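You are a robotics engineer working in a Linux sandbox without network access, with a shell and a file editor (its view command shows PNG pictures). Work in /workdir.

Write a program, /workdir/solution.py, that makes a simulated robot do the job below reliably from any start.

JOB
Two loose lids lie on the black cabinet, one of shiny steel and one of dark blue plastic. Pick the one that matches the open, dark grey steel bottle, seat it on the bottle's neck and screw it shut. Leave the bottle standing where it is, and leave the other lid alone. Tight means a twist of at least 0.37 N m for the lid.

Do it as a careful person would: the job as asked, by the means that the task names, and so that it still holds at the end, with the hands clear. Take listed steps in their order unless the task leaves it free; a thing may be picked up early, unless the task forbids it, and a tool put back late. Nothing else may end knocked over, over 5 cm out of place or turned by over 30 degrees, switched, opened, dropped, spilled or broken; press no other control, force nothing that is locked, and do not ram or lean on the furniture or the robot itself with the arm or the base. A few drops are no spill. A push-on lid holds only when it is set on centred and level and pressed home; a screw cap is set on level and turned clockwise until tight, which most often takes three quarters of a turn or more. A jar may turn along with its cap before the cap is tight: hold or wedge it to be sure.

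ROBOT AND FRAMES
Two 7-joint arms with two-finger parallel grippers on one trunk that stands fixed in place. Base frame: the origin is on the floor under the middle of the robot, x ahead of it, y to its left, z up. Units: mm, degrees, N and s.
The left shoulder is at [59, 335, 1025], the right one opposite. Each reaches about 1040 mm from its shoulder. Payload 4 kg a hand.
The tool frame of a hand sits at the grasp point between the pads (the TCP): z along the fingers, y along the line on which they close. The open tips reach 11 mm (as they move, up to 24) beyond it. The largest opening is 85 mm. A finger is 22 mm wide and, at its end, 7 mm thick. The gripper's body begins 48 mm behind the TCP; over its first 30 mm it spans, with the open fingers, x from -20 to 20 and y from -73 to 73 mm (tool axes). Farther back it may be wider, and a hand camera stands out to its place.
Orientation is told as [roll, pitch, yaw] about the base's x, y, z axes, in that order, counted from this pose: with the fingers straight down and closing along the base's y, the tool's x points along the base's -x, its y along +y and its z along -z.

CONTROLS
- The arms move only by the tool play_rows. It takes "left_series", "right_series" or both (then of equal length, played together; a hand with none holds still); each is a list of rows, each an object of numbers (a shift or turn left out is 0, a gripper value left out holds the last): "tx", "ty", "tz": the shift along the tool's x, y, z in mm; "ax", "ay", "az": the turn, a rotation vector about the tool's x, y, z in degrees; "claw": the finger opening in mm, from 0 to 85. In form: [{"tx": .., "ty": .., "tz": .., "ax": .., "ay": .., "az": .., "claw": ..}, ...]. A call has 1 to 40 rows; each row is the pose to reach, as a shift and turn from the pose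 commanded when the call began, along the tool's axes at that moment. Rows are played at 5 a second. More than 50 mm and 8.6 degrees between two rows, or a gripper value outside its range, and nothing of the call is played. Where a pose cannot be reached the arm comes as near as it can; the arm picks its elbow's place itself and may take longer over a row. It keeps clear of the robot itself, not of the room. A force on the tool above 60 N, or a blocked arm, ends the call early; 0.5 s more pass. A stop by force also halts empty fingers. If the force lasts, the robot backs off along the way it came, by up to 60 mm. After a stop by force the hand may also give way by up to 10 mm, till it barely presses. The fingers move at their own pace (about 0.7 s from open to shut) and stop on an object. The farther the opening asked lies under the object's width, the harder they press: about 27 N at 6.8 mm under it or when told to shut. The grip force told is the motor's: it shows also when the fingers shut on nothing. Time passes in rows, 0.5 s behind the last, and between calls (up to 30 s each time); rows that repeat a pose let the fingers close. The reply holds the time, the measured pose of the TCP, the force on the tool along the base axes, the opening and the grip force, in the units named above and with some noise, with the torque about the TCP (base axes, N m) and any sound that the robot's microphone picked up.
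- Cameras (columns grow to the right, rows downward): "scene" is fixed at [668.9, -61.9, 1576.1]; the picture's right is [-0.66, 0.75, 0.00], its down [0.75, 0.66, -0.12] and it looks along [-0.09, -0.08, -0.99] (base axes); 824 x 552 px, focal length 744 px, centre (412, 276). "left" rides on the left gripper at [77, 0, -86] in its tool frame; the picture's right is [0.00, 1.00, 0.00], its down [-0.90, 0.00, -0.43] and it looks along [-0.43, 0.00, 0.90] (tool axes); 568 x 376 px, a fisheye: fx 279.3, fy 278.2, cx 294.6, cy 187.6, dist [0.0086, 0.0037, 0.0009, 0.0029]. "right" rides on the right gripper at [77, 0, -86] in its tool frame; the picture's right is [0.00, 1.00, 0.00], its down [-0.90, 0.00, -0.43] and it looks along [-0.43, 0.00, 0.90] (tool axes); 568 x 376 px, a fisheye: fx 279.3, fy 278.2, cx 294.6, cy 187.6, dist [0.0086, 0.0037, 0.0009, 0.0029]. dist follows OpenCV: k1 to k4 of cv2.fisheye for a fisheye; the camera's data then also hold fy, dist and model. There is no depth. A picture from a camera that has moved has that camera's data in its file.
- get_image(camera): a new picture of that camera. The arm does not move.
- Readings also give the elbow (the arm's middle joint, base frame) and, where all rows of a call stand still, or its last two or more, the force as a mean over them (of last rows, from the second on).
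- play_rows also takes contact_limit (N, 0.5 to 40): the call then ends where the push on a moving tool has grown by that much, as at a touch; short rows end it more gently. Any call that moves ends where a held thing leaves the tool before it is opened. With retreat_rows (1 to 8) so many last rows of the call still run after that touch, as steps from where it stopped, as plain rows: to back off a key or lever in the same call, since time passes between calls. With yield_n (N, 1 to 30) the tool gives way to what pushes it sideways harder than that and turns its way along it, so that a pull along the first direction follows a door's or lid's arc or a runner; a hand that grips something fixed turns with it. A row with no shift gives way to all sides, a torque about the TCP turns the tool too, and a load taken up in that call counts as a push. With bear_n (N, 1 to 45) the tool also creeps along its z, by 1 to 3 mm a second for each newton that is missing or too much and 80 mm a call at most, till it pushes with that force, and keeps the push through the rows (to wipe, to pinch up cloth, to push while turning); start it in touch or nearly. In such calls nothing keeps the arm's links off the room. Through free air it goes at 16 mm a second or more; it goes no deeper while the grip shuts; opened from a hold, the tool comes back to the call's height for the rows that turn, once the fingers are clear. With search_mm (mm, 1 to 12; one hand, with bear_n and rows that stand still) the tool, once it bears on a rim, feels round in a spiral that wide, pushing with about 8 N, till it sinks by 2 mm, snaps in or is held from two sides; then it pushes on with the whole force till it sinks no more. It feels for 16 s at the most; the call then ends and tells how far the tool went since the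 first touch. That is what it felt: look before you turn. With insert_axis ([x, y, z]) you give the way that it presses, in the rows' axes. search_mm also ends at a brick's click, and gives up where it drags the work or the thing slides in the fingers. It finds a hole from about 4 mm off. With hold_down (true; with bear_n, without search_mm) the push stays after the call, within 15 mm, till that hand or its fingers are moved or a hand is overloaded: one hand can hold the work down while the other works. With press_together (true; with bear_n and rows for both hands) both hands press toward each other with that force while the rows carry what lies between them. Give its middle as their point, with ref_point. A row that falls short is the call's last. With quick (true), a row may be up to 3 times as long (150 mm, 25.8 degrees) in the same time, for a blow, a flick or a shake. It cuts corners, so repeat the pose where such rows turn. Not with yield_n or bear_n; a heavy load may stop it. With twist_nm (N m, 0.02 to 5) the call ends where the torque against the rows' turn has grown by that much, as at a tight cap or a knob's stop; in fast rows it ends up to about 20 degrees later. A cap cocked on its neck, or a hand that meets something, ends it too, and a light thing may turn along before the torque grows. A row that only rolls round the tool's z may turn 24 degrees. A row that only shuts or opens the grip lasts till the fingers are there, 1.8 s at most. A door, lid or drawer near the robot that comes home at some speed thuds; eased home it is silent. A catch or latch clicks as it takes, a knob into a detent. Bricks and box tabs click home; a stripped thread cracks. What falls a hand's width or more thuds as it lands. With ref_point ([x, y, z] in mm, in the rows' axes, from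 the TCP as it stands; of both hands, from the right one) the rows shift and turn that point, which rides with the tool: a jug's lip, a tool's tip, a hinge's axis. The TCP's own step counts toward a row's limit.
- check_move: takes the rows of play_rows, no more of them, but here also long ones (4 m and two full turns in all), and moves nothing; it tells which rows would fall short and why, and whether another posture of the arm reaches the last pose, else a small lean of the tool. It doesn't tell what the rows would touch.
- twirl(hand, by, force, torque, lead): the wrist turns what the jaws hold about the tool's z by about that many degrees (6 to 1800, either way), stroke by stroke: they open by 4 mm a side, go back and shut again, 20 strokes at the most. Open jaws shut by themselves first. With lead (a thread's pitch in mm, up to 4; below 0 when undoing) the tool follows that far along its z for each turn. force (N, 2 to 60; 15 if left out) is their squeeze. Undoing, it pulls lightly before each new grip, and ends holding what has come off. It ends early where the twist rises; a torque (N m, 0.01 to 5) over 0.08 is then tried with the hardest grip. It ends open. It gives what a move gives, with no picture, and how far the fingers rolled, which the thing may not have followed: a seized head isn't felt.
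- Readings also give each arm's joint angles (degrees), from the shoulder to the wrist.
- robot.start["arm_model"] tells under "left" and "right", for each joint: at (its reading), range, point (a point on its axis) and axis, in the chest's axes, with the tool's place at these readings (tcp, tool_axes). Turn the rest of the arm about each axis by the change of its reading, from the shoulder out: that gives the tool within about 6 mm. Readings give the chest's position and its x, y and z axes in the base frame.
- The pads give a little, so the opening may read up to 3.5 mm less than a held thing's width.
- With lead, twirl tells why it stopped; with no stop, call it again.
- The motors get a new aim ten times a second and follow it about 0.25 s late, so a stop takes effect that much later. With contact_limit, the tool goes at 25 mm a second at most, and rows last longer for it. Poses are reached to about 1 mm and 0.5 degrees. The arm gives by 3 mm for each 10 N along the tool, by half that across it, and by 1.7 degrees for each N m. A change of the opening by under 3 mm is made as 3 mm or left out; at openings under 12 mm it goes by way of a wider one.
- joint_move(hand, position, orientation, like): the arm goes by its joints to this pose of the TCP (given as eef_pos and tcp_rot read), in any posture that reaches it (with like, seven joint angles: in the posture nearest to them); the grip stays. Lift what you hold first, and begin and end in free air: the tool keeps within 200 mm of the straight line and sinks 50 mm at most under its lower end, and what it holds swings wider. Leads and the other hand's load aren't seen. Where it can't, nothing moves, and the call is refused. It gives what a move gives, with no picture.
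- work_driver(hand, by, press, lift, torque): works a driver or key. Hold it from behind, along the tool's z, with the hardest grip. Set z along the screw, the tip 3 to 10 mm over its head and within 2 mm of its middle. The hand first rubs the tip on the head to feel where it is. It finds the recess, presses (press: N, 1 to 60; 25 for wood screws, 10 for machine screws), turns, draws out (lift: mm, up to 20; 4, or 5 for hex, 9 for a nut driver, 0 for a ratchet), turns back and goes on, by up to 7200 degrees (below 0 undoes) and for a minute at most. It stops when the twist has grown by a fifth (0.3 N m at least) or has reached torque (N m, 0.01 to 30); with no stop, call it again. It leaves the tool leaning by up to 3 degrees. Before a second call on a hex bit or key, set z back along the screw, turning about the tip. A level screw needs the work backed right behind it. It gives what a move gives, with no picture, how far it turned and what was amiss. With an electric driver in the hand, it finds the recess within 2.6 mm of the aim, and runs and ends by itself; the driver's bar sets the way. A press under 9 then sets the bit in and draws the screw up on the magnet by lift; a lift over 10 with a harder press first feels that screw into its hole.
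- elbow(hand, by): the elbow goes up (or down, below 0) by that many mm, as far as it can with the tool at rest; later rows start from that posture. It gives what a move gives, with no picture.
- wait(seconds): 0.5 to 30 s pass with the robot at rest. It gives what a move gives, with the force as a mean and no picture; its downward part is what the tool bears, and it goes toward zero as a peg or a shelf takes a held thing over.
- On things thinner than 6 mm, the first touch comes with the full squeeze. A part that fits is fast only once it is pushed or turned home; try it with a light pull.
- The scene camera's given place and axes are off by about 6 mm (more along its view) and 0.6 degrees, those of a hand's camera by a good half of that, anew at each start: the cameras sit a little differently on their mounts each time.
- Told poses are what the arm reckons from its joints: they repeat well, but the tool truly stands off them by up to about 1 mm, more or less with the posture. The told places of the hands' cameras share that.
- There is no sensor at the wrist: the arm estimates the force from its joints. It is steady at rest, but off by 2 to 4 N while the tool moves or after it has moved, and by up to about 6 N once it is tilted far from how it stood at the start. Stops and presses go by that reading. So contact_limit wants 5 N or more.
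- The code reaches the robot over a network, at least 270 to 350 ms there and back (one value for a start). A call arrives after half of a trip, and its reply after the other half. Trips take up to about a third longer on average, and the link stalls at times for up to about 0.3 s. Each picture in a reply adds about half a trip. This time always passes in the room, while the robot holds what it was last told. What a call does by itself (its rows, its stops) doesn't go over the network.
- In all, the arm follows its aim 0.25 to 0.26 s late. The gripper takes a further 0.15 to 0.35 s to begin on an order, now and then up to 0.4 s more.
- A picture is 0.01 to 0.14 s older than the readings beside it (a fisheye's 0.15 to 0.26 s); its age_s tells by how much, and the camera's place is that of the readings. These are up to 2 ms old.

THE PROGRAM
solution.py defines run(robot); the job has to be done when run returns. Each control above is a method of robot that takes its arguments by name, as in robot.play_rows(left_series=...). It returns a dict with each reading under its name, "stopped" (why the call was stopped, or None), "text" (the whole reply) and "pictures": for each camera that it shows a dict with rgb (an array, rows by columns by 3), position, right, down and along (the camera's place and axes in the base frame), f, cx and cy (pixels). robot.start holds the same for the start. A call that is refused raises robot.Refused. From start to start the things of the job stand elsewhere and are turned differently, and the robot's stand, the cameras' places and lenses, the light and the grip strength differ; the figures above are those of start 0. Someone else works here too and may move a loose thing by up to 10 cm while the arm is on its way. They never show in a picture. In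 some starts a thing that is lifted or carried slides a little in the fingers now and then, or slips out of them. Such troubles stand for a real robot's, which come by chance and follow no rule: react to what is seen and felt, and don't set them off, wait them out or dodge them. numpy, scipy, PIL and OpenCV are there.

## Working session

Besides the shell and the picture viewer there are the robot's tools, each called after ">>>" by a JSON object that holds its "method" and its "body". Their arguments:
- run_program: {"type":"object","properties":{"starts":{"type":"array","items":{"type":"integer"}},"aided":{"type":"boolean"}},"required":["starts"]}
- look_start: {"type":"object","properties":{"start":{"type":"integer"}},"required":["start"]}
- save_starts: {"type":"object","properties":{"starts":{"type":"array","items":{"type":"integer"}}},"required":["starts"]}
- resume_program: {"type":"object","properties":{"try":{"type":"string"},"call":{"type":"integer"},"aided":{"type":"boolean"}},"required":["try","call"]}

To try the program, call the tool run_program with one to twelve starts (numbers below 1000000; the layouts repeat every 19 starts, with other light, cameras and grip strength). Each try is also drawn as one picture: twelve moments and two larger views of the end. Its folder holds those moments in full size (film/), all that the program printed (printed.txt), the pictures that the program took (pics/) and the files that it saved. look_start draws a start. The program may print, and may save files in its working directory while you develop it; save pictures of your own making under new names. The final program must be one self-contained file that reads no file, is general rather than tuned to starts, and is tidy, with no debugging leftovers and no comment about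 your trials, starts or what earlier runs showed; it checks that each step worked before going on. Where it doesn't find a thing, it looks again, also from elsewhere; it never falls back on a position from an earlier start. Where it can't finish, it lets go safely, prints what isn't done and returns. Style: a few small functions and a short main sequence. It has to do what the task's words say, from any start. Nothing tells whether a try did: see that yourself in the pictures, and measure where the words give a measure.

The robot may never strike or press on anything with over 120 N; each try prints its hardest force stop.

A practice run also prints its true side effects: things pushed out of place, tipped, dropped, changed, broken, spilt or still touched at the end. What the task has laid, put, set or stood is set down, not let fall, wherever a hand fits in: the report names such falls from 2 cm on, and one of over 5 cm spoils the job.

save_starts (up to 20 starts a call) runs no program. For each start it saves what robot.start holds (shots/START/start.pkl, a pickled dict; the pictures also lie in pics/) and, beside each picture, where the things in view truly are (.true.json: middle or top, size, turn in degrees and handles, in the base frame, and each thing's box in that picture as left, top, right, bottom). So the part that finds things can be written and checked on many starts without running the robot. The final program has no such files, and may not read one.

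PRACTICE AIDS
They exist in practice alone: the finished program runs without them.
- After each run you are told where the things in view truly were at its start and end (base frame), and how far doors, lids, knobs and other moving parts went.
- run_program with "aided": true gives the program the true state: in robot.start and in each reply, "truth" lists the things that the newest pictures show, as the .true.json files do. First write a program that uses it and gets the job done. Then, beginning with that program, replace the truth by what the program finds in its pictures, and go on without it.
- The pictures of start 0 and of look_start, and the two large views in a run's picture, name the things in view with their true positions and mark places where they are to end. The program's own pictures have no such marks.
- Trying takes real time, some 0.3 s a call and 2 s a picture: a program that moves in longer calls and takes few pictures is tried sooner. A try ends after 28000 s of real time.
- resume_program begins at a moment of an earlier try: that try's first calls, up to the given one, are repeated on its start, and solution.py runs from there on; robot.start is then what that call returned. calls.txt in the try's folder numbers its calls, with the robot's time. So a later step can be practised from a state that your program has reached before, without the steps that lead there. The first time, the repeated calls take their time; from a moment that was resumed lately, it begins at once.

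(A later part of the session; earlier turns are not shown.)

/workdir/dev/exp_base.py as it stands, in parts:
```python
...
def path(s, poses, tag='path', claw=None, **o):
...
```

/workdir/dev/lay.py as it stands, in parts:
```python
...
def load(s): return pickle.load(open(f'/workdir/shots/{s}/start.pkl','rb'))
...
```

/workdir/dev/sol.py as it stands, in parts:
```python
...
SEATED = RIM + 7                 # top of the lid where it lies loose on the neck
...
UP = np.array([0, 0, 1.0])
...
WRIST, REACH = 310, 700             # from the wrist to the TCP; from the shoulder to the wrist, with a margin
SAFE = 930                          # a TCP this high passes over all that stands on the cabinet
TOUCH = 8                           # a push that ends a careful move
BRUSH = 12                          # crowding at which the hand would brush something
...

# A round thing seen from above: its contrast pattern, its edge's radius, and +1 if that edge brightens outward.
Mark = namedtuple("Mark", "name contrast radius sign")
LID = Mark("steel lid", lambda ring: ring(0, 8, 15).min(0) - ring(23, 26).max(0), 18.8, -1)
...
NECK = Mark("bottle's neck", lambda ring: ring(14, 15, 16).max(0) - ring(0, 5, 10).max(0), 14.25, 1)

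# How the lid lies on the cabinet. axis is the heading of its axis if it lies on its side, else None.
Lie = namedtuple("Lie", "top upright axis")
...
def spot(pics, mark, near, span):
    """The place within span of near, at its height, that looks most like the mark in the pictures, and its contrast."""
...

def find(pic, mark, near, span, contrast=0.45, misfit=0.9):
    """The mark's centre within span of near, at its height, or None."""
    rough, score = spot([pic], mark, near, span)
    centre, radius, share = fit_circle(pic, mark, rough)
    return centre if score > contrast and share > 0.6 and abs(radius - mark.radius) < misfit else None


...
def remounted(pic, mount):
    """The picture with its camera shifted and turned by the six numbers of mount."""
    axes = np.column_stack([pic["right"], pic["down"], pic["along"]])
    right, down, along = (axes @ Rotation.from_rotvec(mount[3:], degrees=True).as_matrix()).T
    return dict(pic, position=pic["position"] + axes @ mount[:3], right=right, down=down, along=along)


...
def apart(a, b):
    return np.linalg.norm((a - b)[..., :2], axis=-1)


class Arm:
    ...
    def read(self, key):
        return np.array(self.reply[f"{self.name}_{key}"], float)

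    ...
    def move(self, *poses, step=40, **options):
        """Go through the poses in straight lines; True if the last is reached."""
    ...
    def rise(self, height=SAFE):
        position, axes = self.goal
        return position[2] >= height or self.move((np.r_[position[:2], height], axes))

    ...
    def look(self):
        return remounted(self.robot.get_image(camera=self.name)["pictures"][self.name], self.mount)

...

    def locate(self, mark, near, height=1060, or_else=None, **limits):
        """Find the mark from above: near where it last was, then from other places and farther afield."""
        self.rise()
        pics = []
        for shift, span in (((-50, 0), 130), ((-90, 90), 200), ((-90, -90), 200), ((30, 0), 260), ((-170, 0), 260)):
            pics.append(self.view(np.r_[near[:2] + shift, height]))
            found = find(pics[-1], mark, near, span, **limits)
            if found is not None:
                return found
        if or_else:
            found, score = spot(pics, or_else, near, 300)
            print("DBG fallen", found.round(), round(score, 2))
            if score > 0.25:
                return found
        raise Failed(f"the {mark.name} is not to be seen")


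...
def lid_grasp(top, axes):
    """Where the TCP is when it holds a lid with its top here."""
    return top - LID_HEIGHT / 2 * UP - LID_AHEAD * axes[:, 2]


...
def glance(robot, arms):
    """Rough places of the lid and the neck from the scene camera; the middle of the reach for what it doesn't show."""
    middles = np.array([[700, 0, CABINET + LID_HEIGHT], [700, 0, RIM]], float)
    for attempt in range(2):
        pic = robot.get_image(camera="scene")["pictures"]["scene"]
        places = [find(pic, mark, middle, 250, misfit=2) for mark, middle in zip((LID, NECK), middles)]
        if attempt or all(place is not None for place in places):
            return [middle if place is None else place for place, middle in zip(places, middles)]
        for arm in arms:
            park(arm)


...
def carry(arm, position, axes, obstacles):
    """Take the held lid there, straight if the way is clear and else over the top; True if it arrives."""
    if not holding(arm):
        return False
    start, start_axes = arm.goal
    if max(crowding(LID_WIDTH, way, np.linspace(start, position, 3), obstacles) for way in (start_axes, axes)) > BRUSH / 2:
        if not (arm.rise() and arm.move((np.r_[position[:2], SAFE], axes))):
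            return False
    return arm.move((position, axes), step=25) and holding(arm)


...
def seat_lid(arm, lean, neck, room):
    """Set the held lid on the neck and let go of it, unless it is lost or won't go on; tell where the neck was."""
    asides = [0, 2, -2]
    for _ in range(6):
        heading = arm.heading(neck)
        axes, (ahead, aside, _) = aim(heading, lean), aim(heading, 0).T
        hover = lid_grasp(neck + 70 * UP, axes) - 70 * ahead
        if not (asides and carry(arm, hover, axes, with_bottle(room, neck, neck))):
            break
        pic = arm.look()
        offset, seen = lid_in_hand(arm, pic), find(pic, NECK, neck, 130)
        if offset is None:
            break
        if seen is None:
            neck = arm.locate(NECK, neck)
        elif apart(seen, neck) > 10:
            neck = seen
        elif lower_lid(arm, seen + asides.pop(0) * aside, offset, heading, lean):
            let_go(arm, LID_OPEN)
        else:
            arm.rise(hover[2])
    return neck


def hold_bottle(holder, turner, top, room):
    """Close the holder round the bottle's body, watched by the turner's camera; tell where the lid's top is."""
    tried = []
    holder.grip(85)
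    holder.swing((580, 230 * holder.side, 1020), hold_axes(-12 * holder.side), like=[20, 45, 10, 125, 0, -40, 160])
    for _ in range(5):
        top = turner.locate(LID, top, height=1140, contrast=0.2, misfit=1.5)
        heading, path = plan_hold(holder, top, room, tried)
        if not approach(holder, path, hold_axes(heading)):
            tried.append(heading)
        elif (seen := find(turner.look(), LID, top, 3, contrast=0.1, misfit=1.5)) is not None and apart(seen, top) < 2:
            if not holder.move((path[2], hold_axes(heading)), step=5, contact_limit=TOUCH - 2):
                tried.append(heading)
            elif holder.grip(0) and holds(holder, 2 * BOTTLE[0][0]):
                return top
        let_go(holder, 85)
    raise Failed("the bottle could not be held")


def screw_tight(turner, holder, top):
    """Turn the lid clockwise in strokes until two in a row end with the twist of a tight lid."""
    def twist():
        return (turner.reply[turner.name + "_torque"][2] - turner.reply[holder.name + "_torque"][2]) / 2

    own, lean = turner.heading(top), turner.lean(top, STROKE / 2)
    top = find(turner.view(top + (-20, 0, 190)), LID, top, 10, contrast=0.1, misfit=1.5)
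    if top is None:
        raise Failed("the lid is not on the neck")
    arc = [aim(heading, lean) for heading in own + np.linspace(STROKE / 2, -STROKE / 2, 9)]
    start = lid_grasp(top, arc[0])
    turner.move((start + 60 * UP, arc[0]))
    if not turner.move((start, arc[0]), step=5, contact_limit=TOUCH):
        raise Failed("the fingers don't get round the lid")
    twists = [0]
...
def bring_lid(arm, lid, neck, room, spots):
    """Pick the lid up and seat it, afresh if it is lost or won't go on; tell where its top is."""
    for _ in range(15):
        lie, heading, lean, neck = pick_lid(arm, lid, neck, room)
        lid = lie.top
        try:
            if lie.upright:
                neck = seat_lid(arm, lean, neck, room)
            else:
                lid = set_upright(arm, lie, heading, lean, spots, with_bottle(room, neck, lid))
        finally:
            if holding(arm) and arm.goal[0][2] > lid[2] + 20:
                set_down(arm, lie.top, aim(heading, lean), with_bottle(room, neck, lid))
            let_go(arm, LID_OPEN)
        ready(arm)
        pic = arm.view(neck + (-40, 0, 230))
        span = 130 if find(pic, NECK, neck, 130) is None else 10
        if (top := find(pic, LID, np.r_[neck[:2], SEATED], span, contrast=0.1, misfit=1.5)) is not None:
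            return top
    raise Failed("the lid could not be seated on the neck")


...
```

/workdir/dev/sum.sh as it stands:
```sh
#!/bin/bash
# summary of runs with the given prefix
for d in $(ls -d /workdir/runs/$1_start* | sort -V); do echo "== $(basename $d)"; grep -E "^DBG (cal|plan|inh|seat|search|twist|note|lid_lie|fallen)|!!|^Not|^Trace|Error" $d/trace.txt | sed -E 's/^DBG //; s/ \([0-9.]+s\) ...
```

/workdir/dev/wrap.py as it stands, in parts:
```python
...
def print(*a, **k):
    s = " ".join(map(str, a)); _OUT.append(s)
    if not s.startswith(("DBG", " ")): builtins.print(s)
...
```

```bash
cd /workdir && python - <<'E'
import sys,pickle,glob,collections; sys.path.insert(0,'/workdir/dev')
from sol import *
n=collections.Counter()
for f in sorted(glob.glob('runs/01[37]_*/log.pkl')+glob.glob('runs/025_*/log.pkl')):
    L,S=pickle.load(open(f,'rb'))
    for i,(who,cam,r,pic,tr) in enumerate(L):
        b=[t for t in tr if t['name']=='steel bottle']; l=[t for t in tr if t['name']=='lid']
        if cam=='scene' or not b or 'calibrate' not in S or who.startswith('survey'): continue
        neck=np.r_[b[0]['centre'][:2],823.]; p=remounted(pic,S['calibrate'][0])
        if apart(np.array(p['position']),neck)>130 or p['position'][2]<1000: continue
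        on=bool(l) and 805<l[0]['centre'][2]<820
        N=find(p,NECK,neck,130); T=find(p,LID,neck+7*UP,130,0.1,1.5); sc=spot([p],LID,neck+7*UP,130)[1]
        n[on,'neck' if N is not None else '-', '-' if T is None else 'lid' if apart(T,neck)<5 else 'falselid']+=1
        if on: print(f"{sc:.2f}",end=' ')
        elif T is not None: print('\nF',f,i,who,T-neck,sc)
print(); print(n)
E
```

```text
1.05 1.08 0.97 1.11 1.15 1.14 0.94 1.16 0.76 0.75 0.46 0.75 0.92 0.90 0.71 0.85 
F runs/017_start2/log.pkl 13 bring_lid/pick_lid/locate/view/look [-13.66666667  86.56666667   7.        ] 0.20657633
0.76 0.80 0.69 0.67 0.92 0.94 0.74 0.95 0.79 0.78 0.76 0.69 
F runs/017_start7/log.pkl 18 bring_lid/seat_lid/look [-1.15       57.28333333  7.        ] 0.1336066
0.91 0.92 0.73 0.87 0.92 0.97 0.98 0.75 1.01 0.81 0.88 0.88 0.83 0.93 0.93 0.98 0.99 0.74 1.00 
F runs/025_start8/log.pkl 14 bring_lid/pick_lid/locate/view/look [ 24.78333333 132.33333333   7.        ] 0.15880154
0.80 0.81 0.84 0.68 0.72 
Counter({(False, 'neck', '-'): 53, (True, '-', 'lid'): 51, (False, 'neck', 'falselid'): 3, (True, 'neck', 'lid'): 1})
```

```bash
cd /workdir && python - <<'E'
s=open('dev/sol.py').read()
def sub(a,b,n=1):
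    global s
    assert s.count(a)==n,(s.count(a),a); s=s.replace(a,b)
def block(start,end,new):
    global s
    a=s.index(start); b=s.index(end,a); s=s[:a]+new+s[b:]
block("# A round thing seen from above","# How the lid lies",'''# A round thing seen from above: its contrast pattern, its edge's radius, +1 if that edge brightens outward,
# and the least contrast and the greatest misfit of the radius at which it counts as found.
Mark = namedtuple("Mark", "name contrast radius sign least misfit", defaults=(0.45, 0.9))
NECK = Mark("bottle's neck", lambda ring: ring(14, 15, 16).max(0) - ring(0, 5, 10).max(0), 14.25, 1)
LID = Mark("steel lid", lambda ring: ring(0, 8, 15).min(0) - ring(23, 26).max(0), 18.8, -1)
LID_ON_NECK = LID._replace(least=0.22, misfit=1.5)
ANY_WAY_UP = LID._replace(contrast=lambda ring: ring(10, 14, 17).max(0) - ring(25, 28).max(0), least=0.25)

''')
sub("def find(pic, mark, near, span, contrast=0.45, misfit=0.9):","def find(pic, mark, near, span):")
sub("score > contrast and share > 0.6 and abs(radius - mark.radius) < misfit","score > mark.least and share > 0.6 and abs(radius - mark.radius) < mark.misfit")
sub("def locate(self, mark, near, height=1060, or_else=None, **limits):","def locate(self, mark, near, height=1060, or_else=None):")
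sub("find(pics[-1], mark, near, span, **limits)","find(pics[-1], mark, near, span)")
sub("if score > 0.25:","if score > or_else.least:")
sub("find(pic, mark, middle, 250, misfit=2)","find(pic, mark._replace(misfit=2), middle, 250)")
sub("turner.locate(LID, top, height=1140, contrast=0.2, misfit=1.5)","turner.locate(LID_ON_NECK, top, height=1140)")
sub("find(turner.look(), LID, top, 3, contrast=0.1, misfit=1.5)","find(turner.look(), LID_ON_NECK, top, 3)")
sub("LID, top, 10, contrast=0.1, misfit=1.5)","LID_ON_NECK, top, 10)")
sub("find(pic, LID, np.r_[neck[:2], SEATED], span, contrast=0.1, misfit=1.5)","find(pic, LID_ON_NECK, np.r_[neck[:2], SEATED], span)")
sub('''for way in (start_axes, axes)) > BRUSH / 2:
        if not (arm.rise() and arm.move((np.r_[position[:2], SAFE], axes))):''','''for way in (start_axes, axes)) > BRUSH / 4:
        if not (arm.rise(OVER) and arm.move((np.r_[position[:2], OVER], axes))):''')
sub('''SAFE = 930                          # a TCP this high passes over all that stands on the cabinet''','''OVER, SAFE = 895, 930               # a TCP this high passes over all on the cabinet: just, and amply''')
sub("hover = lid_grasp(neck + 70 * UP, axes) - 70 * ahead","hover = np.r_[(lid_grasp(neck, axes) - 70 * ahead)[:2], OVER]")
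sub("arm.rise(hover[2])","arm.rise(OVER)")
open('dev/sol.py','w').write(s)
E
grep -n "contrast=\|misfit=" dev/sol.py; cat dev/sol.py dev/wrap.py > solution.py; python -c "import solution"
```

```text
49:LID_ON_NECK = LID._replace(least=0.22, misfit=1.5)
50:ANY_WAY_UP = LID._replace(contrast=lambda ring: ring(10, 14, 17).max(0) - ring(25, 28).max(0), least=0.25)
406:        places = [find(pic, mark._replace(misfit=2), middle, 250) for mark, middle in zip((LID, NECK), middles)]
```

>>> {"method": "run_program", "body": {"starts": [6,15,16,17,18], "aided": true}}

```text
start 6: the program ran to its end; ended at 129 s after 69 calls; force stops 0; side effects: flask tipped; vial broken; lint roller was pushed out of place; flask was pushed out of place; picture: runs/026_start6/film.png
truly, at the start (base frame, mm): steel bottle middle [814.0, 89.0, 701.0], turned 95.0 degrees; leather camera bag flap middle [598.0, 294.0, 784.0], turned to 41.8 degrees (shut 0.0, open 120.0); leather camera bag middle [598.0, 294.0, 655.0], turned -43.0 degrees; filament printer power switch middle [520.0, -378.0, 741.0], turned to -0.0 degrees (shut 0.0, open 36.0); camera bag strap middle [525.0, 224.0, 604.0]; lid middle [792.0, 241.0, 741.0], turned -45.0 degrees; earbud middle [538.0, 649.0, 779.0], turned -73.0 degrees
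truly, at the end (base frame, mm): steel bottle middle [945.0, -3.0, 616.0], turned 59.0 degrees; printer second feed tube middle [635.0, -545.0, 1096.0]; filament printer power switch middle [520.0, -378.0, 741.0], turned to -0.0 degrees (shut 0.0, open 36.0); filament printer load button middle [476.0, -435.0, 737.0], slid to -0.0 (shut 0.0, open 2.0); filament printer home button middle [498.0, -413.0, 737.0], slid to -0.0 (shut 0.0, open 2.0); filament printer unload button middle [454.0, -457.0, 737.0], slid to -0.0 (shut 0.0, open 2.0); filament printer file button middle [432.0, -478.0, 737.0], slid to -0.0 (shut 0.0, open 2.0); filament printer print button middle [410.0, -500.0, 737.0], slid to -0.0 (shut 0.0, open 2.0); print head middle [716.0, -502.0, 990.0], slid to 0.0 (shut 0.0, open 240.0); filament printer stop button middle [388.0, -522.0, 737.0], slid to -0.0 (shut 0.0, open 2.0); leather camera bag flap middle [598.0, 294.0, 784.0], turned to 41.8 degrees (shut 0.0, open 120.0); build plate middle [548.0, -547.0, 784.0], turned -135.0 degrees; heated bed middle [555.0, -555.0, 777.0], slid to 0.0 (shut 0.0, open 170.0); lid middle [792.0, 241.0, 741.0], turned -45.0 degrees; printer gantry middle [627.0, -665.0, 993.0], slid to 0.1 (shut 0.0, open 139.0); spray bottle trigger middle [869.0, -225.0, 800.0], turned to -0.0 degrees (shut 0.0, open 20.0)
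truly, parts that move: leather camera bag flap turns from 0 (shut) to 120 (open) degrees: 41.8 at the start, 41.8 to 41.8 on the way, 41.8 at the end; filament printer power switch turns from 0 (shut) to 36 (open) degrees: -0 at the start, -0 to -0 on the way, -0 at the end; filament printer load button slides from 0 (shut) to 2 (open) mm: -0 at the start, -0 to -0 on the way, -0 at the end; filament printer home button slides from 0 (shut) to 2 (open) mm: -0 at the start, -0 to -0 on the way, -0 at the end; filament printer unload button slides from 0 (shut) to 2 (open) mm: -0 at the start, -0 to -0 on the way, -0 at the end; filament printer file button slides from 0 (shut) to 2 (open) mm: -0 at the start, -0 to -0 on the way, -0 at the end; filament printer print button slides from 0 (shut) to 2 (open) mm: -0 at the start, -0 to -0 on the way, -0 at the end; print head slides from 0 (shut) to 240 (open) mm: 0 at the start, 0 to 0 on the way, 0 at the end
Not done, the bottle is not shut tight: the bottle's neck is not to be seen.

start 15: the program ran to its end; ended at 205 s after 96 calls; force stops 0; side effects: none; picture: runs/026_start15/film.png
truly, at the start (base frame, mm): steel bottle middle [792.0, -169.0, 701.0], turned -59.0 degrees; leather camera bag flap middle [633.0, 258.0, 784.0], turned to 41.8 degrees (shut 0.0, open 120.0); filament printer power switch middle [555.0, -413.0, 741.0], turned to -0.0 degrees (shut 0.0, open 36.0); printer second feed tube middle [671.0, -580.0, 1096.0]; filament printer home button middle [533.0, -448.0, 737.0], slid to -0.0 (shut 0.0, open 2.0); filament printer load button middle [511.0, -470.0, 737.0], slid to -0.0 (shut 0.0, open 2.0); print head middle [751.0, -537.0, 990.0], slid to 0.0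 (shut 0.0, open 240.0); filament printer unload button middle [490.0, -492.0, 737.0], slid to -0.0 (shut 0.0, open 2.0); filament printer file button middle [468.0, -514.0, 737.0], slid to -0.0 (shut 0.0, open 2.0); filament printer print button middle [446.0, -536.0, 737.0], slid to -0.0 (shut 0.0, open 2.0); leather camera bag middle [633.0, 258.0, 655.0], turned -43.0 degrees; build plate middle [583.0, -583.0, 784.0], turned -135.0 degrees; camera bag strap middle [560.0, 189.0, 604.0]; lid middle [827.0, 205.0, 741.0], turned -45.0 degrees; heated bed middle [591.0, -590.0, 777.0], slid to 0.0 (shut 0.0, open 170.0); filament printer stop button middle [424.0, -558.0, 737.0], slid to -0.0 (shut 0.0, open 2.0)
truly, at the end (base frame, mm): steel bottle middle [792.0, -168.0, 701.0], turned -58.0 degrees; lid middle [792.0, -168.0, 812.0], turned 28.0 degrees; spray bottle middle [877.0, -248.0, 712.0], turned 155.0 degrees; lid middle [840.0, -79.0, 586.0], turned -45.0 degrees; filament spool middle [1024.0, -303.0, 790.0], turned -172.0 degrees; print head middle [751.0, -537.0, 990.0], slid to 0.0 (shut 0.0, open 240.0); lid middle [827.0, 205.0, 741.0], turned -45.0 degrees; filament printer power switch middle [555.0, -413.0, 741.0], turned to -0.0 degrees (shut 0.0, open 36.0); grease tub middle [933.0, -42.0, 605.0], turned -45.0 degrees; leather camera bag flap middle [633.0, 258.0, 784.0], turned to 41.8 degrees (shut 0.0, open 120.0); wall hook middle [1001.0, -112.0, 587.0], turned -45.0 degrees; filament printer home button middle [533.0, -448.0, 737.0], slid to -0.0 (shut 0.0, open 2.0); small glass jar middle [956.0, 91.0, 634.0], turned -45.0 degrees; small glass jar middle [1001.0, 46.0, 634.0], turned -45.0 degrees; rubbing alcohol bottle middle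 [827.0, 205.0, 663.0], turned -45.0 degrees; lint roller middle [1082.0, -63.0, 683.0], turned -45.0 degrees
truly, parts that move: leather camera bag flap turns from 0 (shut) to 120 (open) degrees: 41.8 at the start, 41.8 to 41.8 on the way, 41.8 at the end; filament printer power switch turns from 0 (shut) to 36 (open) degrees: -0 at the start, -0 to -0 on the way, -0 at the end; filament printer home button slides from 0 (shut) to 2 (open) mm: -0 at the start, -0 to -0 on the way, -0 at the end; filament printer load button slides from 0 (shut) to 2 (open) mm: -0 at the start, -0 to -0 on the way, -0 at the end; print head slides from 0 (shut) to 240 (open) mm: 0 at the start, 0 to 0 on the way, 0 at the end; filament printer unload button slides from 0 (shut) to 2 (open) mm: -0 at the start, -0 to -0 on the way, -0 at the end; filament printer file button slides from 0 (shut) to 2 (open) mm: -0 at the start, -0 to -0 on the way, -0 at the end; filament printer print button slides from 0 (shut) to 2 (open) mm: -0 at the start, -0 to -0 on the way, -0 at the end
Done: the lid is screwed tight.

start 16: the program ran to its end; ended at 191 s after 96 calls; force stops 0; side effects: none; picture: runs/026_start16/film.png
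truly, at the start (base frame, mm): steel bottle middle [779.0, 19.0, 701.0], turned 93.0 degrees; leather camera bag flap middle [633.0, 258.0, 784.0], turned to 41.8 degrees (shut 0.0, open 120.0); filament printer power switch middle [555.0, -413.0, 741.0], turned to -0.0 degrees (shut 0.0, open 36.0); printer second feed tube middle [671.0, -580.0, 1096.0]; filament printer home button middle [533.0, -448.0, 737.0], slid to -0.0 (shut 0.0, open 2.0); filament printer load button middle [511.0, -470.0, 737.0], slid to -0.0 (shut 0.0, open 2.0); print head middle [751.0, -537.0, 990.0], slid to -0.0 (shut 0.0, open 240.0); filament printer unload button middle [490.0, -492.0, 737.0], slid to -0.0 (shut 0.0, open 2.0); leather camera bag middle [633.0, 258.0, 655.0], turned -43.0 degrees; filament printer file button middle [468.0, -514.0, 737.0], slid to -0.0 (shut 0.0, open 2.0); lid middle [827.0, 205.0, 741.0], turned -45.0 degrees; camera bag strap middle [560.0, 189.0, 604.0]; filament printer print button middle [446.0, -536.0, 737.0], slid to -0.0 (shut 0.0, open 2.0)
truly, at the end (base frame, mm): steel bottle middle [775.0, 20.0, 701.0], turned 93.0 degrees; lid middle [775.0, 20.0, 812.0], turned 40.0 degrees; lid middle [827.0, 205.0, 741.0], turned -45.0 degrees; leather camera bag flap middle [633.0, 258.0, 784.0], turned to 41.8 degrees (shut 0.0, open 120.0); spray bottle trigger middle [904.0, -261.0, 800.0], turned to -0.0 degrees (shut 0.0, open 20.0); air conditioner louver middle [980.0, 315.0, 1055.0], slid to 0.0 (shut 0.0, open 30.0); lid middle [826.0, -93.0, 586.0], turned -45.0 degrees; spray bottle middle [877.0, -248.0, 712.0], turned 155.0 degrees; rubbing alcohol bottle middle [827.0, 205.0, 663.0], turned -45.0 degrees; air conditioner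 warmer button middle [1110.0, 201.0, 921.0], slid to -0.0 (shut 0.0, open 2.0); grease tub middle [933.0, -42.0, 605.0], turned -45.0 degrees; air conditioner cooler button middle [1110.0, 201.0, 887.0], slid to -0.0 (shut 0.0, open 2.0); small glass jar middle [956.0, 91.0, 634.0], turned -45.0 degrees; leather camera bag middle [633.0, 258.0, 655.0], turned -43.0 degrees; air conditioner mode button middle [1110.0, 201.0, 853.0], slid to -0.0 (shut 0.0, open 2.0); glass of soil middle [1126.0, 105.0, 818.0], turned -45.0 degrees
truly, parts that move: leather camera bag flap turns from 0 (shut) to 120 (open) degrees: 41.8 at the start, 41.8 to 41.8 on the way, 41.8 at the end; filament printer power switch turns from 0 (shut) to 36 (open) degrees: -0 at the start, -0 to -0 on the way, -0 at the end; filament printer home button slides from 0 (shut) to 2 (open) mm: -0 at the start, -0 to -0 on the way, -0 at the end; filament printer load button slides from 0 (shut) to 2 (open) mm: -0 at the start, -0 to -0 on the way, -0 at the end; print head slides from 0 (shut) to 240 (open) mm: -0 at the start, -0 to -0 on the way, -0 at the end; filament printer unload button slides from 0 (shut) to 2 (open) mm: -0 at the start, -0 to -0 on the way, -0 at the end; filament printer file button slides from 0 (shut) to 2 (open) mm: -0 at the start, -0 to -0 on the way, -0 at the end; filament printer print button slides from 0 (shut) to 2 (open) mm: -0 at the start, -0 to -0 on the way, -0 at the end
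Done: the lid is screwed tight.

start 17: the program ran to its end; ended at 194 s after 96 calls; force stops 0; side effects: none; picture: runs/026_start17/film.png
truly, at the start (base frame, mm): steel bottle middle [674.0, -109.0, 701.0], turned -127.0 degrees; leather camera bag flap middle [562.0, 258.0, 784.0], turned to 41.8 degrees (shut 0.0, open 120.0); filament printer power switch middle [484.0, -413.0, 741.0], turned to -0.0 degrees (shut 0.0, open 36.0); lid middle [757.0, 205.0, 741.0], turned -45.0 degrees; leather camera bag middle [562.0, 258.0, 655.0], turned -43.0 degrees; filament printer home button middle [463.0, -448.0, 737.0], slid to -0.0 (shut 0.0, open 2.0); print head middle [680.0, -537.0, 990.0], slid to 0.0 (shut 0.0, open 240.0); printer second feed tube middle [600.0, -580.0, 1096.0]; filament printer load button middle [441.0, -470.0, 737.0], slid to -0.0 (shut 0.0, open 2.0); camera bag strap middle [489.0, 189.0, 604.0]; printer feed tube middle [611.0, -583.0, 1125.0]; filament printer unload button middle [419.0, -492.0, 737.0], slid to -0.0 (shut 0.0, open 2.0); printer print head cable middle [633.0, -594.0, 1130.0]; spray bottle trigger middle [834.0, -261.0, 800.0], turned to -0.0 degrees (shut 0.0, open 20.0); filament printer file button middle [397.0, -514.0, 737.0], slid to -0.0 (shut 0.0, open 2.0); rubbing alcohol bottle middle [757.0, 205.0, 663.0], turned -45.0 degrees
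truly, at the end (base frame, mm): steel bottle middle [674.0, -112.0, 702.0], turned -147.0 degrees; lid middle [674.0, -112.0, 813.0], turned 25.0 degrees; lid middle [757.0, 205.0, 741.0], turned -45.0 degrees; leather camera bag flap middle [562.0, 258.0, 784.0], turned to 41.8 degrees (shut 0.0, open 120.0); spray bottle middle [806.0, -248.0, 712.0], turned 155.0 degrees; lid middle [758.0, -150.0, 586.0], turned -45.0 degrees; grease tub middle [863.0, -42.0, 605.0], turned -45.0 degrees; rubbing alcohol bottle middle [757.0, 205.0, 663.0], turned -45.0 degrees; filament printer power switch middle [484.0, -413.0, 741.0], turned to -0.0 degrees (shut 0.0, open 36.0); filament spool middle [954.0, -303.0, 790.0], turned -172.0 degrees; print head middle [680.0, -537.0, 990.0], slid to 0.0 (shut 0.0, open 240.0); leather camera bag middle [562.0, 258.0, 655.0], turned -43.0 degrees; camera bag strap middle [489.0, 189.0, 604.0]; small glass jar middle [885.0, 91.0, 634.0], turned -45.0 degrees; small glass jar middle [930.0, 46.0, 634.0], turned -45.0 degrees
truly, parts that move: leather camera bag flap turns from 0 (shut) to 120 (open) degrees: 41.8 at the start, 41.8 to 41.8 on the way, 41.8 at the end; filament printer power switch turns from 0 (shut) to 36 (open) degrees: -0 at the start, -0 to -0 on the way, -0 at the end; filament printer home button slides from 0 (shut) to 2 (open) mm: -0 at the start, -0 to -0 on the way, -0 at the end; print head slides from 0 (shut) to 240 (open) mm: 0 at the start, 0 to 0 on the way, 0 at the end; filament printer load button slides from 0 (shut) to 2 (open) mm: -0 at the start, -0 to -0 on the way, -0 at the end; filament printer unload button slides from 0 (shut) to 2 (open) mm: -0 at the start, -0 to -0 on the way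, -0 at the end; spray bottle trigger turns from 0 (shut) to 20 (open) degrees: -0 at the start, -0 to -0 on the way, -0 at the end; filament printer file button slides from 0 (shut) to 2 (open) mm: -0 at the start, -0 to -0 on the way, -0 at the end
Done: the lid is screwed tight.

start 18: the program ran to its end; ended at 193 s after 98 calls; force stops 0; side effects: none; picture: runs/026_start18/film.png
truly, at the start (base frame, mm): steel bottle middle [733.0, -68.0, 701.0], turned 80.0 degrees; filament printer power switch middle [520.0, -449.0, 741.0], turned to -0.0 degrees (shut 0.0, open 36.0); filament printer home button middle [498.0, -483.0, 737.0], slid to -0.0 (shut 0.0, open 2.0); print head middle [716.0, -573.0, 990.0], slid to -0.0 (shut 0.0, open 240.0); filament printer load button middle [476.0, -505.0, 737.0], slid to -0.0 (shut 0.0, open 2.0); leather camera bag flap middle [598.0, 223.0, 784.0], turned to 41.8 degrees (shut 0.0, open 120.0); filament printer unload button middle [454.0, -527.0, 737.0], slid to -0.0 (shut 0.0, open 2.0); filament printer file button middle [432.0, -549.0, 737.0], slid to -0.0 (shut 0.0, open 2.0); build plate middle [548.0, -618.0, 784.0], turned -135.0 degrees; heated bed middle [555.0, -625.0, 777.0], slid to 0.0 (shut 0.0, open 170.0); spray bottle trigger middle [869.0, -296.0, 800.0], turned to -0.0 degrees (shut 0.0, open 20.0); filament printer print button middle [410.0, -571.0, 737.0], slid to -0.0 (shut 0.0, open 2.0); filament printer stop button middle [388.0, -593.0, 737.0], slid to -0.0 (shut 0.0, open 2.0); spray bottle middle [842.0, -283.0, 712.0], turned 155.0 degrees; printer gantry middle [627.0, -735.0, 993.0], slid to 0.1 (shut 0.0, open 139.0); filament printer middle [594.0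, -685.0, 1007.0], turned -135.0 degrees
truly, at the end (base frame, mm): steel bottle middle [735.0, -68.0, 701.0], turned 71.0 degrees; lid middle [735.0, -68.0, 812.0], turned -3.0 degrees; spray bottle trigger middle [869.0, -296.0, 800.0], turned to -0.0 degrees (shut 0.0, open 20.0); spray bottle middle [842.0, -283.0, 712.0], turned 155.0 degrees; lid middle [792.0, 170.0, 741.0], turned -45.0 degrees; leather camera bag flap middle [598.0, 223.0, 784.0], turned to 41.8 degrees (shut 0.0, open 120.0); lid middle [822.0, -97.0, 586.0], turned -45.0 degrees; grease tub middle [898.0, -77.0, 605.0], turned -45.0 degrees; air conditioner louver middle [945.0, 280.0, 1055.0], slid to 0.0 (shut 0.0, open 30.0); rubbing alcohol bottle middle [792.0, 170.0, 663.0], turned -45.0 degrees; filament spool middle [989.0, -338.0, 790.0], turned -172.0 degrees; small glass jar middle [921.0, 56.0, 634.0], turned -45.0 degrees; filament printer power switch middle [520.0, -449.0, 741.0], turned to -0.0 degrees (shut 0.0, open 36.0); air conditioner warmer button middle [1074.0, 166.0, 921.0], slid to -0.0 (shut 0.0, open 2.0); leather camera bag middle [598.0, 223.0, 655.0], turned -43.0 degrees; air conditioner cooler button middle [1074.0, 166.0, 887.0], slid to -0.0 (shut 0.0, open 2.0)
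truly, parts that move: filament printer power switch turns from 0 (shut) to 36 (open) degrees: -0 at the start, -0 to -0 on the way, -0 at the end; filament printer home button slides from 0 (shut) to 2 (open) mm: -0 at the start, -0 to -0 on the way, -0 at the end; print head slides from 0 (shut) to 240 (open) mm: -0 at the start, -0 to -0 on the way, -0 at the end; filament printer load button slides from 0 (shut) to 2 (open) mm: -0 at the start, -0 to -0 on the way, -0 at the end; leather camera bag flap turns from 0 (shut) to 120 (open) degrees: 41.8 at the start, 41.8 to 41.8 on the way, 41.8 at the end; filament printer unload button slides from 0 (shut) to 2 (open) mm: -0 at the start, -0 to -0 on the way, -0 at the end; filament printer file button slides from 0 (shut) to 2 (open) mm: -0 at the start, -0 to -0 on the way, -0 at the end; heated bed slides from 0 (shut) to 170 (open) mm: 0 at the start, 0 to 0 on the way, 0 at the end
Done: the lid is screwed tight.
```

```bash
cd /workdir; bash dev/sum.sh 026 130 | grep -v "row 9 ("
```

```text
== 026_start6
calibrate [11, 7] [ 2.15 0.93 -7.62 -0.17 0.45 -0.2 ]
plan_pick lid[642.4 11.7 608. ] axis None neck[814.9 91.1 823. ] heading -29 lean 31
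lid_lie [642.1 11.7 608. ] up True axis None
inhand [1. 0.8 0.1] 18.61 0.92
seat False [ 0.9 -0.8 -1. ]
 49 98s bring_lid/seat_lid/carry/move l p[740.1, 114.8, 895.0] !! ['heard: crash']
inhand [-0.5 1.6 -0.4] 18.53 0.86
Not done, the bottle is not shut tight: the bottle's neck is not to be seen.
== 026_start15
calibrate [10, 9] [-0.64 -0.72 0.84 -0.04 -0.39 0.02]
plan_pick lid[683.4 49.3 608. ] axis None neck[ 791.5 -168.7 823. ] heading 32 lean 30
lid_lie [683.3 48.3 608. ] up True axis None
inhand [0.9 0.3 1.2] 18.8 0.67
seat True [0.5 0.8 0.2]
plan_hold top[ 790.7 -167.6 830. ] heading -39
twists [-0.15 0.05 -0.01 0. 0.71 0.4 ] lean 20
== 026_start16
calibrate [11, 8] [ 1.46 -0.26 2.96 0. 0.14 -0.29]
plan_pick lid[668.3 34.7 608. ] axis None neck[778.3 18.9 823. ] heading -16 lean 30
lid_lie [668.8 34.7 608. ] up True axis None
inhand [ 0.1 -0.1 0.7] 18.72 0.86
seat True [ 0.5 -0.5 -1. ]
plan_hold top[774.7 21.1 830. ] heading 31
twists [0.03 0.02 0.01 0.02 0.56 0.61] lean 20
 92 185s rise/move l p[769.4, 26.2, 1009.7] !! ['left hand out of reach, approached as far as the arm can: row 3 (row 3: joint 4 a
== 026_start17
calibrate [11, 8] [ 1.25 -2.62 -2.37 0.18 0.09 -0.25]
plan_pick lid[600.4 -22.6 608. ] axis None neck[ 672.5 -109.4 823. ] heading 20 lean 30
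lid_lie [600.6 -23.1 608. ] up True axis None
inhand [-0.2 0.1 -0.4] 18.53 0.75
seat True [ 0.7 0.1 -2.2]
plan_hold top[ 670.7 -110.1 830. ] heading -41
twists [-0.03 -0. 0.04 0.08 0.76 0.83] lean 20
== 026_start18
calibrate [11, 8] [ 1.53 0.49 0.06 -0.27 0.63 -0.08]
plan_pick lid[667. 32.2 608. ] axis None neck[733.9 -67. 823. ] heading 14 lean 40
lid_lie [667.5 32. 608. ] up True axis None
inhand [-0.9 1.2 0.7] 18.72 0.88
seat True [ 0.3 -0.8 -0.7]
plan_hold top[734.1 -68.7 830. ] heading 27
twists [-0.08 0.08 -0.02 -0.01 0.88 0.84] lean 21
 94 185s rise/move l p[728.2, -61.4, 1018.0] !! ['left hand out of reach, approached as far as the arm can: row 3 (row 3: joint 4 
```

```bash
cd /workdir && grep -E "seat_lid" runs/026_start6/trace.txt | sed -E 's/bring_lid\///' | cut -c1-200; echo; grep -hE "lower_lid" runs/02[56]_start1[0-9]/trace.txt runs/025_start8/trace.txt | grep -E "row 9|row 8|row 7" | sed -E 's/bring_lid\/seat_lid\///; s/!!.*row ([0-9]+) \(.*/row \1/' | cut -c1-160; echo; grep -E "screw_tight|let_go|rise" runs/026_start17/trace.txt | tail -26 | sed -E 's/screw_tight\///' | cut -c1-160; grep -E "screw_tight/view|screw_tight/move|rise" runs/026_start16/trace.txt | tail -16 | cut -c1-330
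```

```text
   43 82s seat_lid/carry/move l p[739.6, 116.4, 895.0] r[0.0, 31.1, 162.1] F[-0.1, 0.6, -1.1] g37.5/20.3 q[14, 44, -5, 79, 7, 26, -5]
   44 seat_lid/look pic17 ste[814, 89, 701]y95t0 lid[749, 112, 880]y-34t0
   45 86s seat_lid/lower_lid/move l p[785.7, 99.3, 858.2] r[-0.2, 54.8, 161.8] F[-2.0, -0.1, 2.5] g37.5/19.9 q[20, 51, 4, 94, 8, -19, -10]
   46 91s seat_lid/lower_lid/move l p[804.8, 93.4, 840.2] r[0.1, 31.2, 162.2] F[-0.3, -2.4, 4.2] g37.2/19.8 q[14, 56, -7, 64, 10, 29, -6]
   47 93s seat_lid/lower_lid/move l p[805.5, 92.5, 830.6] r[0.1, 31.4, 162.2] F[-0.8, -1.6, 8.1] g37.2/19.5 q[14, 57, -7, 64, 10, 28, -6]
   48 95s seat_lid/rise/move l p[804.9, 93.6, 893.8] r[0.1, 31.2, 162.2] F[-0.5, -1.8, 1.2] g37.2/19.2 q[14, 53, -8, 61, 9, 36, -5]
   49 98s seat_lid/carry/move l p[740.1, 114.8, 895.0] r[0.1, 31.2, 162.2] F[0.4, -1.6, 0.6] g36.9/17.3 q[14, 44, -7, 79, 10, 26, -7] !! ['heard: crash']
   50 seat_lid/look pic18 ste[945, -3, 616]y59t90 lid[748, 111, 880]y-42t1
   51 99s seat_lid/locate/rise/move l p[739.4, 115.0, 928.6] r[0.1, 31.1, 162.2] F[0.8, 1.0, 0.6] g36.9/17.5 q[13, 41, -8, 77, 9, 31, -6]
   52 101s seat_lid/locate/view/move l p[724.6, 106.0, 953.8] r[0.0, 20.1, 161.0] F[-1.8, -0.6, 1.6] g36.9/17.5 q[14, 44, -9, 61, 8, 55, -4]
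   53 seat_lid/locate/view/look pic19 ste[945, -3, 616]y59t90 lid[729, 103, 937]y-44t10
   54 104s seat_lid/locate/view/move l p[684.1, 190.0, 953.0] r[0.0, 19.8, 166.8] F[-0.3, -2.3, 0.5] g36.9/18.0 q[8, 36, -8, 77, 6, 48, -4]
   55 seat_lid/locate/view/look pic20 ste[945, -3, 616]y59t90 lid[689, 187, 936]y-38t11
   56 107s seat_lid/locate/view/move l p[686.9, 20.9, 952.8] r[0.0, 20.1, 153.4] F[0.0, -2.8, -0.3] g36.9/18.3 q[21, 44, -10, 62, 9, 54, -5]
   57 seat_lid/locate/view/look pic21 ste[945, -3, 616]y59t90 lid[691, 18, 937]y-52t13
   58 110s seat_lid/locate/view/move l p[822.0, 97.3, 947.3] r[0.2, 29.9, 163.0] F[-2.4, -2.4, 1.4] g36.9/18.0 q[14, 53, -8, 49, 8, 49, -4]
   59 seat_lid/locate/view/look pic22 ste[945, -3, 616]y59t90 lid[829, 94, 932]y-42t3
   60 113s seat_lid/locate/view/move l p[605.9, 107.4, 952.6] r[0.2, 20.1, 157.4] F[-1.2, -2.4, -0.3] g36.9/17.9 q[14, 30, -12, 88, 9, 42, -6]
   61 seat_lid/locate/view/look pic23 ste[945, -3, 616]y59t90 lid[610, 104, 937]y-49t13

   64 142s lower_lid/move l p[784.6, -53.9, 829.8] r[0.3, 38.7, 152.3] F[-0.6, 0.2, -0.2] g37.1/18.5 q[26, 59, -3, 63, 6, 19, -4] row 9
   48 88s lower_lid/move r p[681.6, -94.4, 831.0] r[-0.1, 30.2, -159.3] F[1.0, 1.8, 1.7] g37.2/17.5 q[14, 45, -10, 92, 27, 15, -23] row 9
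   48 97s lower_lid/move l p[793.7, -0.2, 830.5] r[0.0, 35.4, 155.5] F[-0.6, 1.2, -2.1] g37.4/16.9 q[22, 58, -5, 63, 9, 23, -6] row 9
   47 99s lower_lid/move r p[782.2, -170.5, 830.7] r[-0.1, 30.0, -167.1] F[0.2, -0.3, 1.1] g37.2/18.5 q[6, 53, -12, 74, 21, 25, -14] row 9
   47 90s lower_lid/move l p[770.3, 22.2, 830.6] r[0.1, 30.4, 156.5] F[2.3, -1.6, -0.2] g36.8/17.8 q[16, 57, -16, 65, 25, 30, -16] row 9
   47 92s lower_lid/move r p[664.8, -112.5, 829.9] r[0.0, 30.3, -160.0] F[-0.5, -0.8, 2.2] g37.4/18.3 q[11, 43, -13, 97, 40, 13, -35] row 9
   49 92s lower_lid/move l p[725.3, -63.2, 828.5] r[-0.2, 40.1, 149.1] F[3.1, 1.4, 2.6] g37.1/15.8 q[27, 54, -7, 78, 28, 9, -24] row 9
   48 90s lower_lid/move l p[698.3, -45.1, 829.8] r[0.1, 40.1, 149.5] F[-2.8, 0.4, 0.2] g36.8/20.5 q[28, 50, -4, 86, 34, 4, -32] row 9

   70 143s move r p[666.3, -116.1, 833.0] r[0.3, 20.0, -129.7] F[0.2, -0.3, 0.9] g48.4/0.1 q[1, 49, -24, 80, 10, 36, 28]
   71 145s grip r p[666.3, -116.1, 832.9] r[0.2, 20.0, -129.8] F[0.6, -0.5, 1.0] g36.7/32.6 q[1, 49, -24, 80, 10, 36, 28]
   72 148s move r p[664.3, -109.9, 832.3] r[0.2, 19.9, 170.3] F[-0.2, -0.4, 1.4] g36.7/32.3 q[33, 47, 14, 81, 2, 36, -36]
   73 149s grip r p[664.3, -110.0, 832.3] r[0.2, 19.8, 170.4] F[0.0, -0.9, 0.6] g48.0/0.0 q[33, 47, 14, 81, 2, 36, -36]
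   74 152s move r p[666.3, -115.1, 832.5] r[0.2, 20.3, -129.5] F[-0.3, 0.1, 0.8] g48.0/0.1 q[1, 49, -24, 81, 10, 36, 29]
   75 153s grip r p[666.7, -115.9, 832.3] r[0.1, 20.3, -129.6] F[-0.5, -0.1, 1.0] g37.4/32.4 q[1, 49, -24, 81, 10, 36, 29]
   76 156s move r p[664.0, -110.2, 832.0] r[0.2, 20.3, 170.3] F[-0.3, -1.6, 2.4] g37.4/32.2 q[34, 47, 14, 82, 2, 36, -36]
   77 157s grip r p[664.1, -110.3, 832.0] r[0.2, 20.2, 170.3] F[-0.1, -1.2, 0.8] g48.4/0.0 q[34, 47, 14, 82, 2, 36, -36]
   78 160s move r p[666.7, -115.2, 831.8] r[0.1, 20.0, -129.7] F[0.5, 1.4, 1.2] g48.4/0.0 q[1, 49, -23, 80, 10, 37, 29]
   79 162s grip r p[666.7, -115.7, 831.9] r[0.0, 20.2, -129.9] F[0.8, 1.2, 0.9] g37.4/32.6 q[1, 49, -23, 80, 10, 36, 29]
   80 164s move r p[664.4, -110.0, 831.3] r[0.1, 20.3, 170.5] F[0.7, -0.6, 1.3] g37.4/32.1 q[33, 47, 13, 82, 4, 36, -37]
   81 166s grip r p[664.3, -110.1, 831.2] r[0.1, 20.3, 170.0] F[0.0, -1.1, 0.3] g48.4/0.1 q[33, 47, 13, 82, 3, 36, -38]
   82 168s move r p[667.2, -115.9, 830.9] r[0.0, 19.8, -129.7] F[0.1, 0.1, 1.5] g48.4/0.0 q[1, 50, -24, 80, 12, 37, 28]
   83 170s grip r p[666.9, -115.9, 830.6] r[0.0, 19.8, -129.8] F[-0.1, 0.0, 1.7] g36.7/32.9 q[1, 50, -24, 80, 11, 37, 28]
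   84 173s move r p[664.9, -110.5, 830.8] r[0.1, 20.2, 171.4] F[1.5, -3.2, 0.9] g37.1/32.7 q[32, 47, 13, 82, 4, 35, -36]
   85 175s grip r p[664.6, -109.7, 830.9] r[0.2, 20.2, 170.4] F[-0.3, -1.2, 0.5] g48.4/0.2 q[33, 47, 13, 82, 3, 36, -37]
   86 177s move r p[667.0, -115.8, 830.5] r[-0.1, 20.1, -129.9] F[-0.7, -1.2, 0.8] g48.4/0.0 q[0, 50, -24, 80, 11, 36, 28]
   87 179s grip r p[667.4, -116.1, 830.6] r[-0.1, 20.1, -130.0] F[-0.1, -1.3, 0.9] g36.7/32.5 q[0, 50, -24, 80, 11, 36, 28]
   88 181s move r p[664.9, -110.4, 831.4] r[0.2, 20.5, 171.5] F[1.6, -3.0, 3.0] g37.1/32.7 q[33, 46, 13, 82, 3, 35, -36]
   89 183s grip r p[664.4, -109.7, 830.0] r[-0.1, 20.0, 170.2] F[0.3, -1.6, 0.1] g48.4/0.0 q[33, 47, 13, 82, 3, 36, -37]
   90 184s let_go/grip r p[664.5, -110.0, 829.9] r[-0.1, 20.0, 170.2] F[0.3, -1.7, 0.2] g54.2/0.0 q[33, 47, 13, 82, 3, 36, -37]
   91 185s let_go/rise/move r p[663.8, -110.1, 930.3] r[-0.1, 20.0, 170.2] F[0.8, -0.6, 0.1] g54.2/0.1 q[32, 39, 13, 75, 3, 49, -35]
   92 187s rise/move r p[664.3, -110.8, 1030.5] r[-0.1, 20.0, 170.1] F[-0.2, -1.6, 0.2] g54.2/0.1 q[32, 35, 13, 64, 3, 64, -33]
   93 188s let_go/grip l p[670.6, -110.3, 706.1] r[0.3, -61.9, -41.4] F[0.4, -0.2, 0.0] g84.6/0.0 q[48, 74, 23, 94, 13, -51, 152]
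   94 190s let_go/move l p[617.7, -63.8, 744.4] r[0.4, -62.0, -41.4] F[0.8, -1.2, -1.0] g84.6/0.0 q[48, 68, 24, 110, 14, -61, 155]
   95 193s let_go/rise/move l p[617.2, -63.9, 929.2] r[0.4, -61.9, -41.4] F[0.0, -0.9, -1.4] g84.6/0.0 q[49, 41, 25, 114, 28, -40, 149]
   65 131s screw_tight/move l p[769.1, 20.4, 893.7] r[0.2, 19.9, -173.5] F[1.4, 0.5, 0.0] g54.4/0.0 q[28, 62, 3, 35, 9, 67, -36]
   66 134s screw_tight/move l p[768.8, 20.8, 832.8] r[0.1, 19.9, -173.7] F[0.4, -1.3, 0.6] g54.4/0.1 q[29, 64, 3, 40, 10, 59, -38]
   68 139s screw_tight/move l p[770.0, 26.7, 833.2] r[0.3, 20.3, 126.4] F[1.1, -2.5, 1.8] g37.1/27.6 q[12, 66, -23, 40, 10, 59, 31]
   70 142s screw_tight/move l p[768.8, 19.9, 832.7] r[-0.1, 20.0, -173.6] F[1.1, -0.6, -0.6] g48.3/0.0 q[29, 65, 4, 40, 9, 59, -38]
   72 147s screw_tight/move l p[771.0, 25.8, 832.4] r[0.0, 20.1, 126.1] F[0.3, -1.9, -0.1] g37.6/28.1 q[12, 67, -24, 40, 12, 59, 31]
   74 151s screw_tight/move l p[768.6, 20.6, 831.5] r[-0.2, 20.0, -173.8] F[0.1, 0.6, -0.4] g48.3/0.0 q[29, 65, 3, 40, 10, 59, -38]
   76 155s screw_tight/move l p[770.9, 26.2, 831.5] r[0.0, 20.0, 126.4] F[0.3, 0.4, -1.5] g37.1/27.4 q[12, 67, -22, 40, 11, 59, 31]
   78 159s screw_tight/move l p[768.8, 19.7, 831.3] r[0.1, 20.3, -173.4] F[1.4, -1.0, -1.1] g48.3/0.0 q[29, 64, 4, 41, 9, 58, -38]
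   80 163s screw_tight/move l p[770.9, 26.4, 831.0] r[0.4, 20.2, 126.5] F[-0.7, -3.0, -1.1] g37.1/28.1 q[12, 67, -22, 40, 10, 59, 31]
   82 167s screw_tight/move l p[768.3, 20.8, 831.3] r[0.2, 20.0, -173.7] F[1.9, -1.3, 0.2] g48.3/0.0 q[28, 64, 2, 41, 10, 58, -38]
   84 171s screw_tight/move l p[770.5, 27.2, 831.3] r[0.0, 20.0, 127.1] F[-1.2, -0.1, 3.5] g37.6/27.7 q[12, 66, -23, 40, 11, 58, 30]
   86 174s screw_tight/move l p[768.7, 20.3, 830.5] r[-0.1, 20.1, -173.6] F[1.0, -1.4, 0.1] g48.3/0.1 q[29, 65, 3, 41, 10, 58, -38]
   88 179s screw_tight/move l p[771.6, 25.3, 831.2] r[0.0, 20.1, 127.0] F[1.8, -2.2, 1.2] g37.6/27.3 q[12, 66, -22, 40, 11, 58, 30]
   91 183s let_go/rise/move l p[770.5, 25.9, 929.9] r[0.1, 19.9, 126.4] F[0.2, -1.4, -1.4] g54.4/0.0 q[14, 63, -22, 28, 10, 73, 31]
   92 185s rise/move l p[769.4, 26.2, 1009.7] r[0.0, 20.3, 126.3] F[0.9, -2.4, 0.2] g54.4/0.0 q[18, 68, -21, 1, 9, 94, 32] !! ['left hand out of reach, approached as far as the arm can: row 3 (row 3: joint 4 at its end (1 is at the shoulder); short by 20.0 mm and 0.0 degrees)']
   95 190s let_go/rise/move r p[714.5, -16.6, 930.0] r[-0.4, -61.9, 31.6] F[1.4, -0.2, 0.3] g84.8/0.1 q[39, 44, 25, 105, 32, -35, 143]
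```

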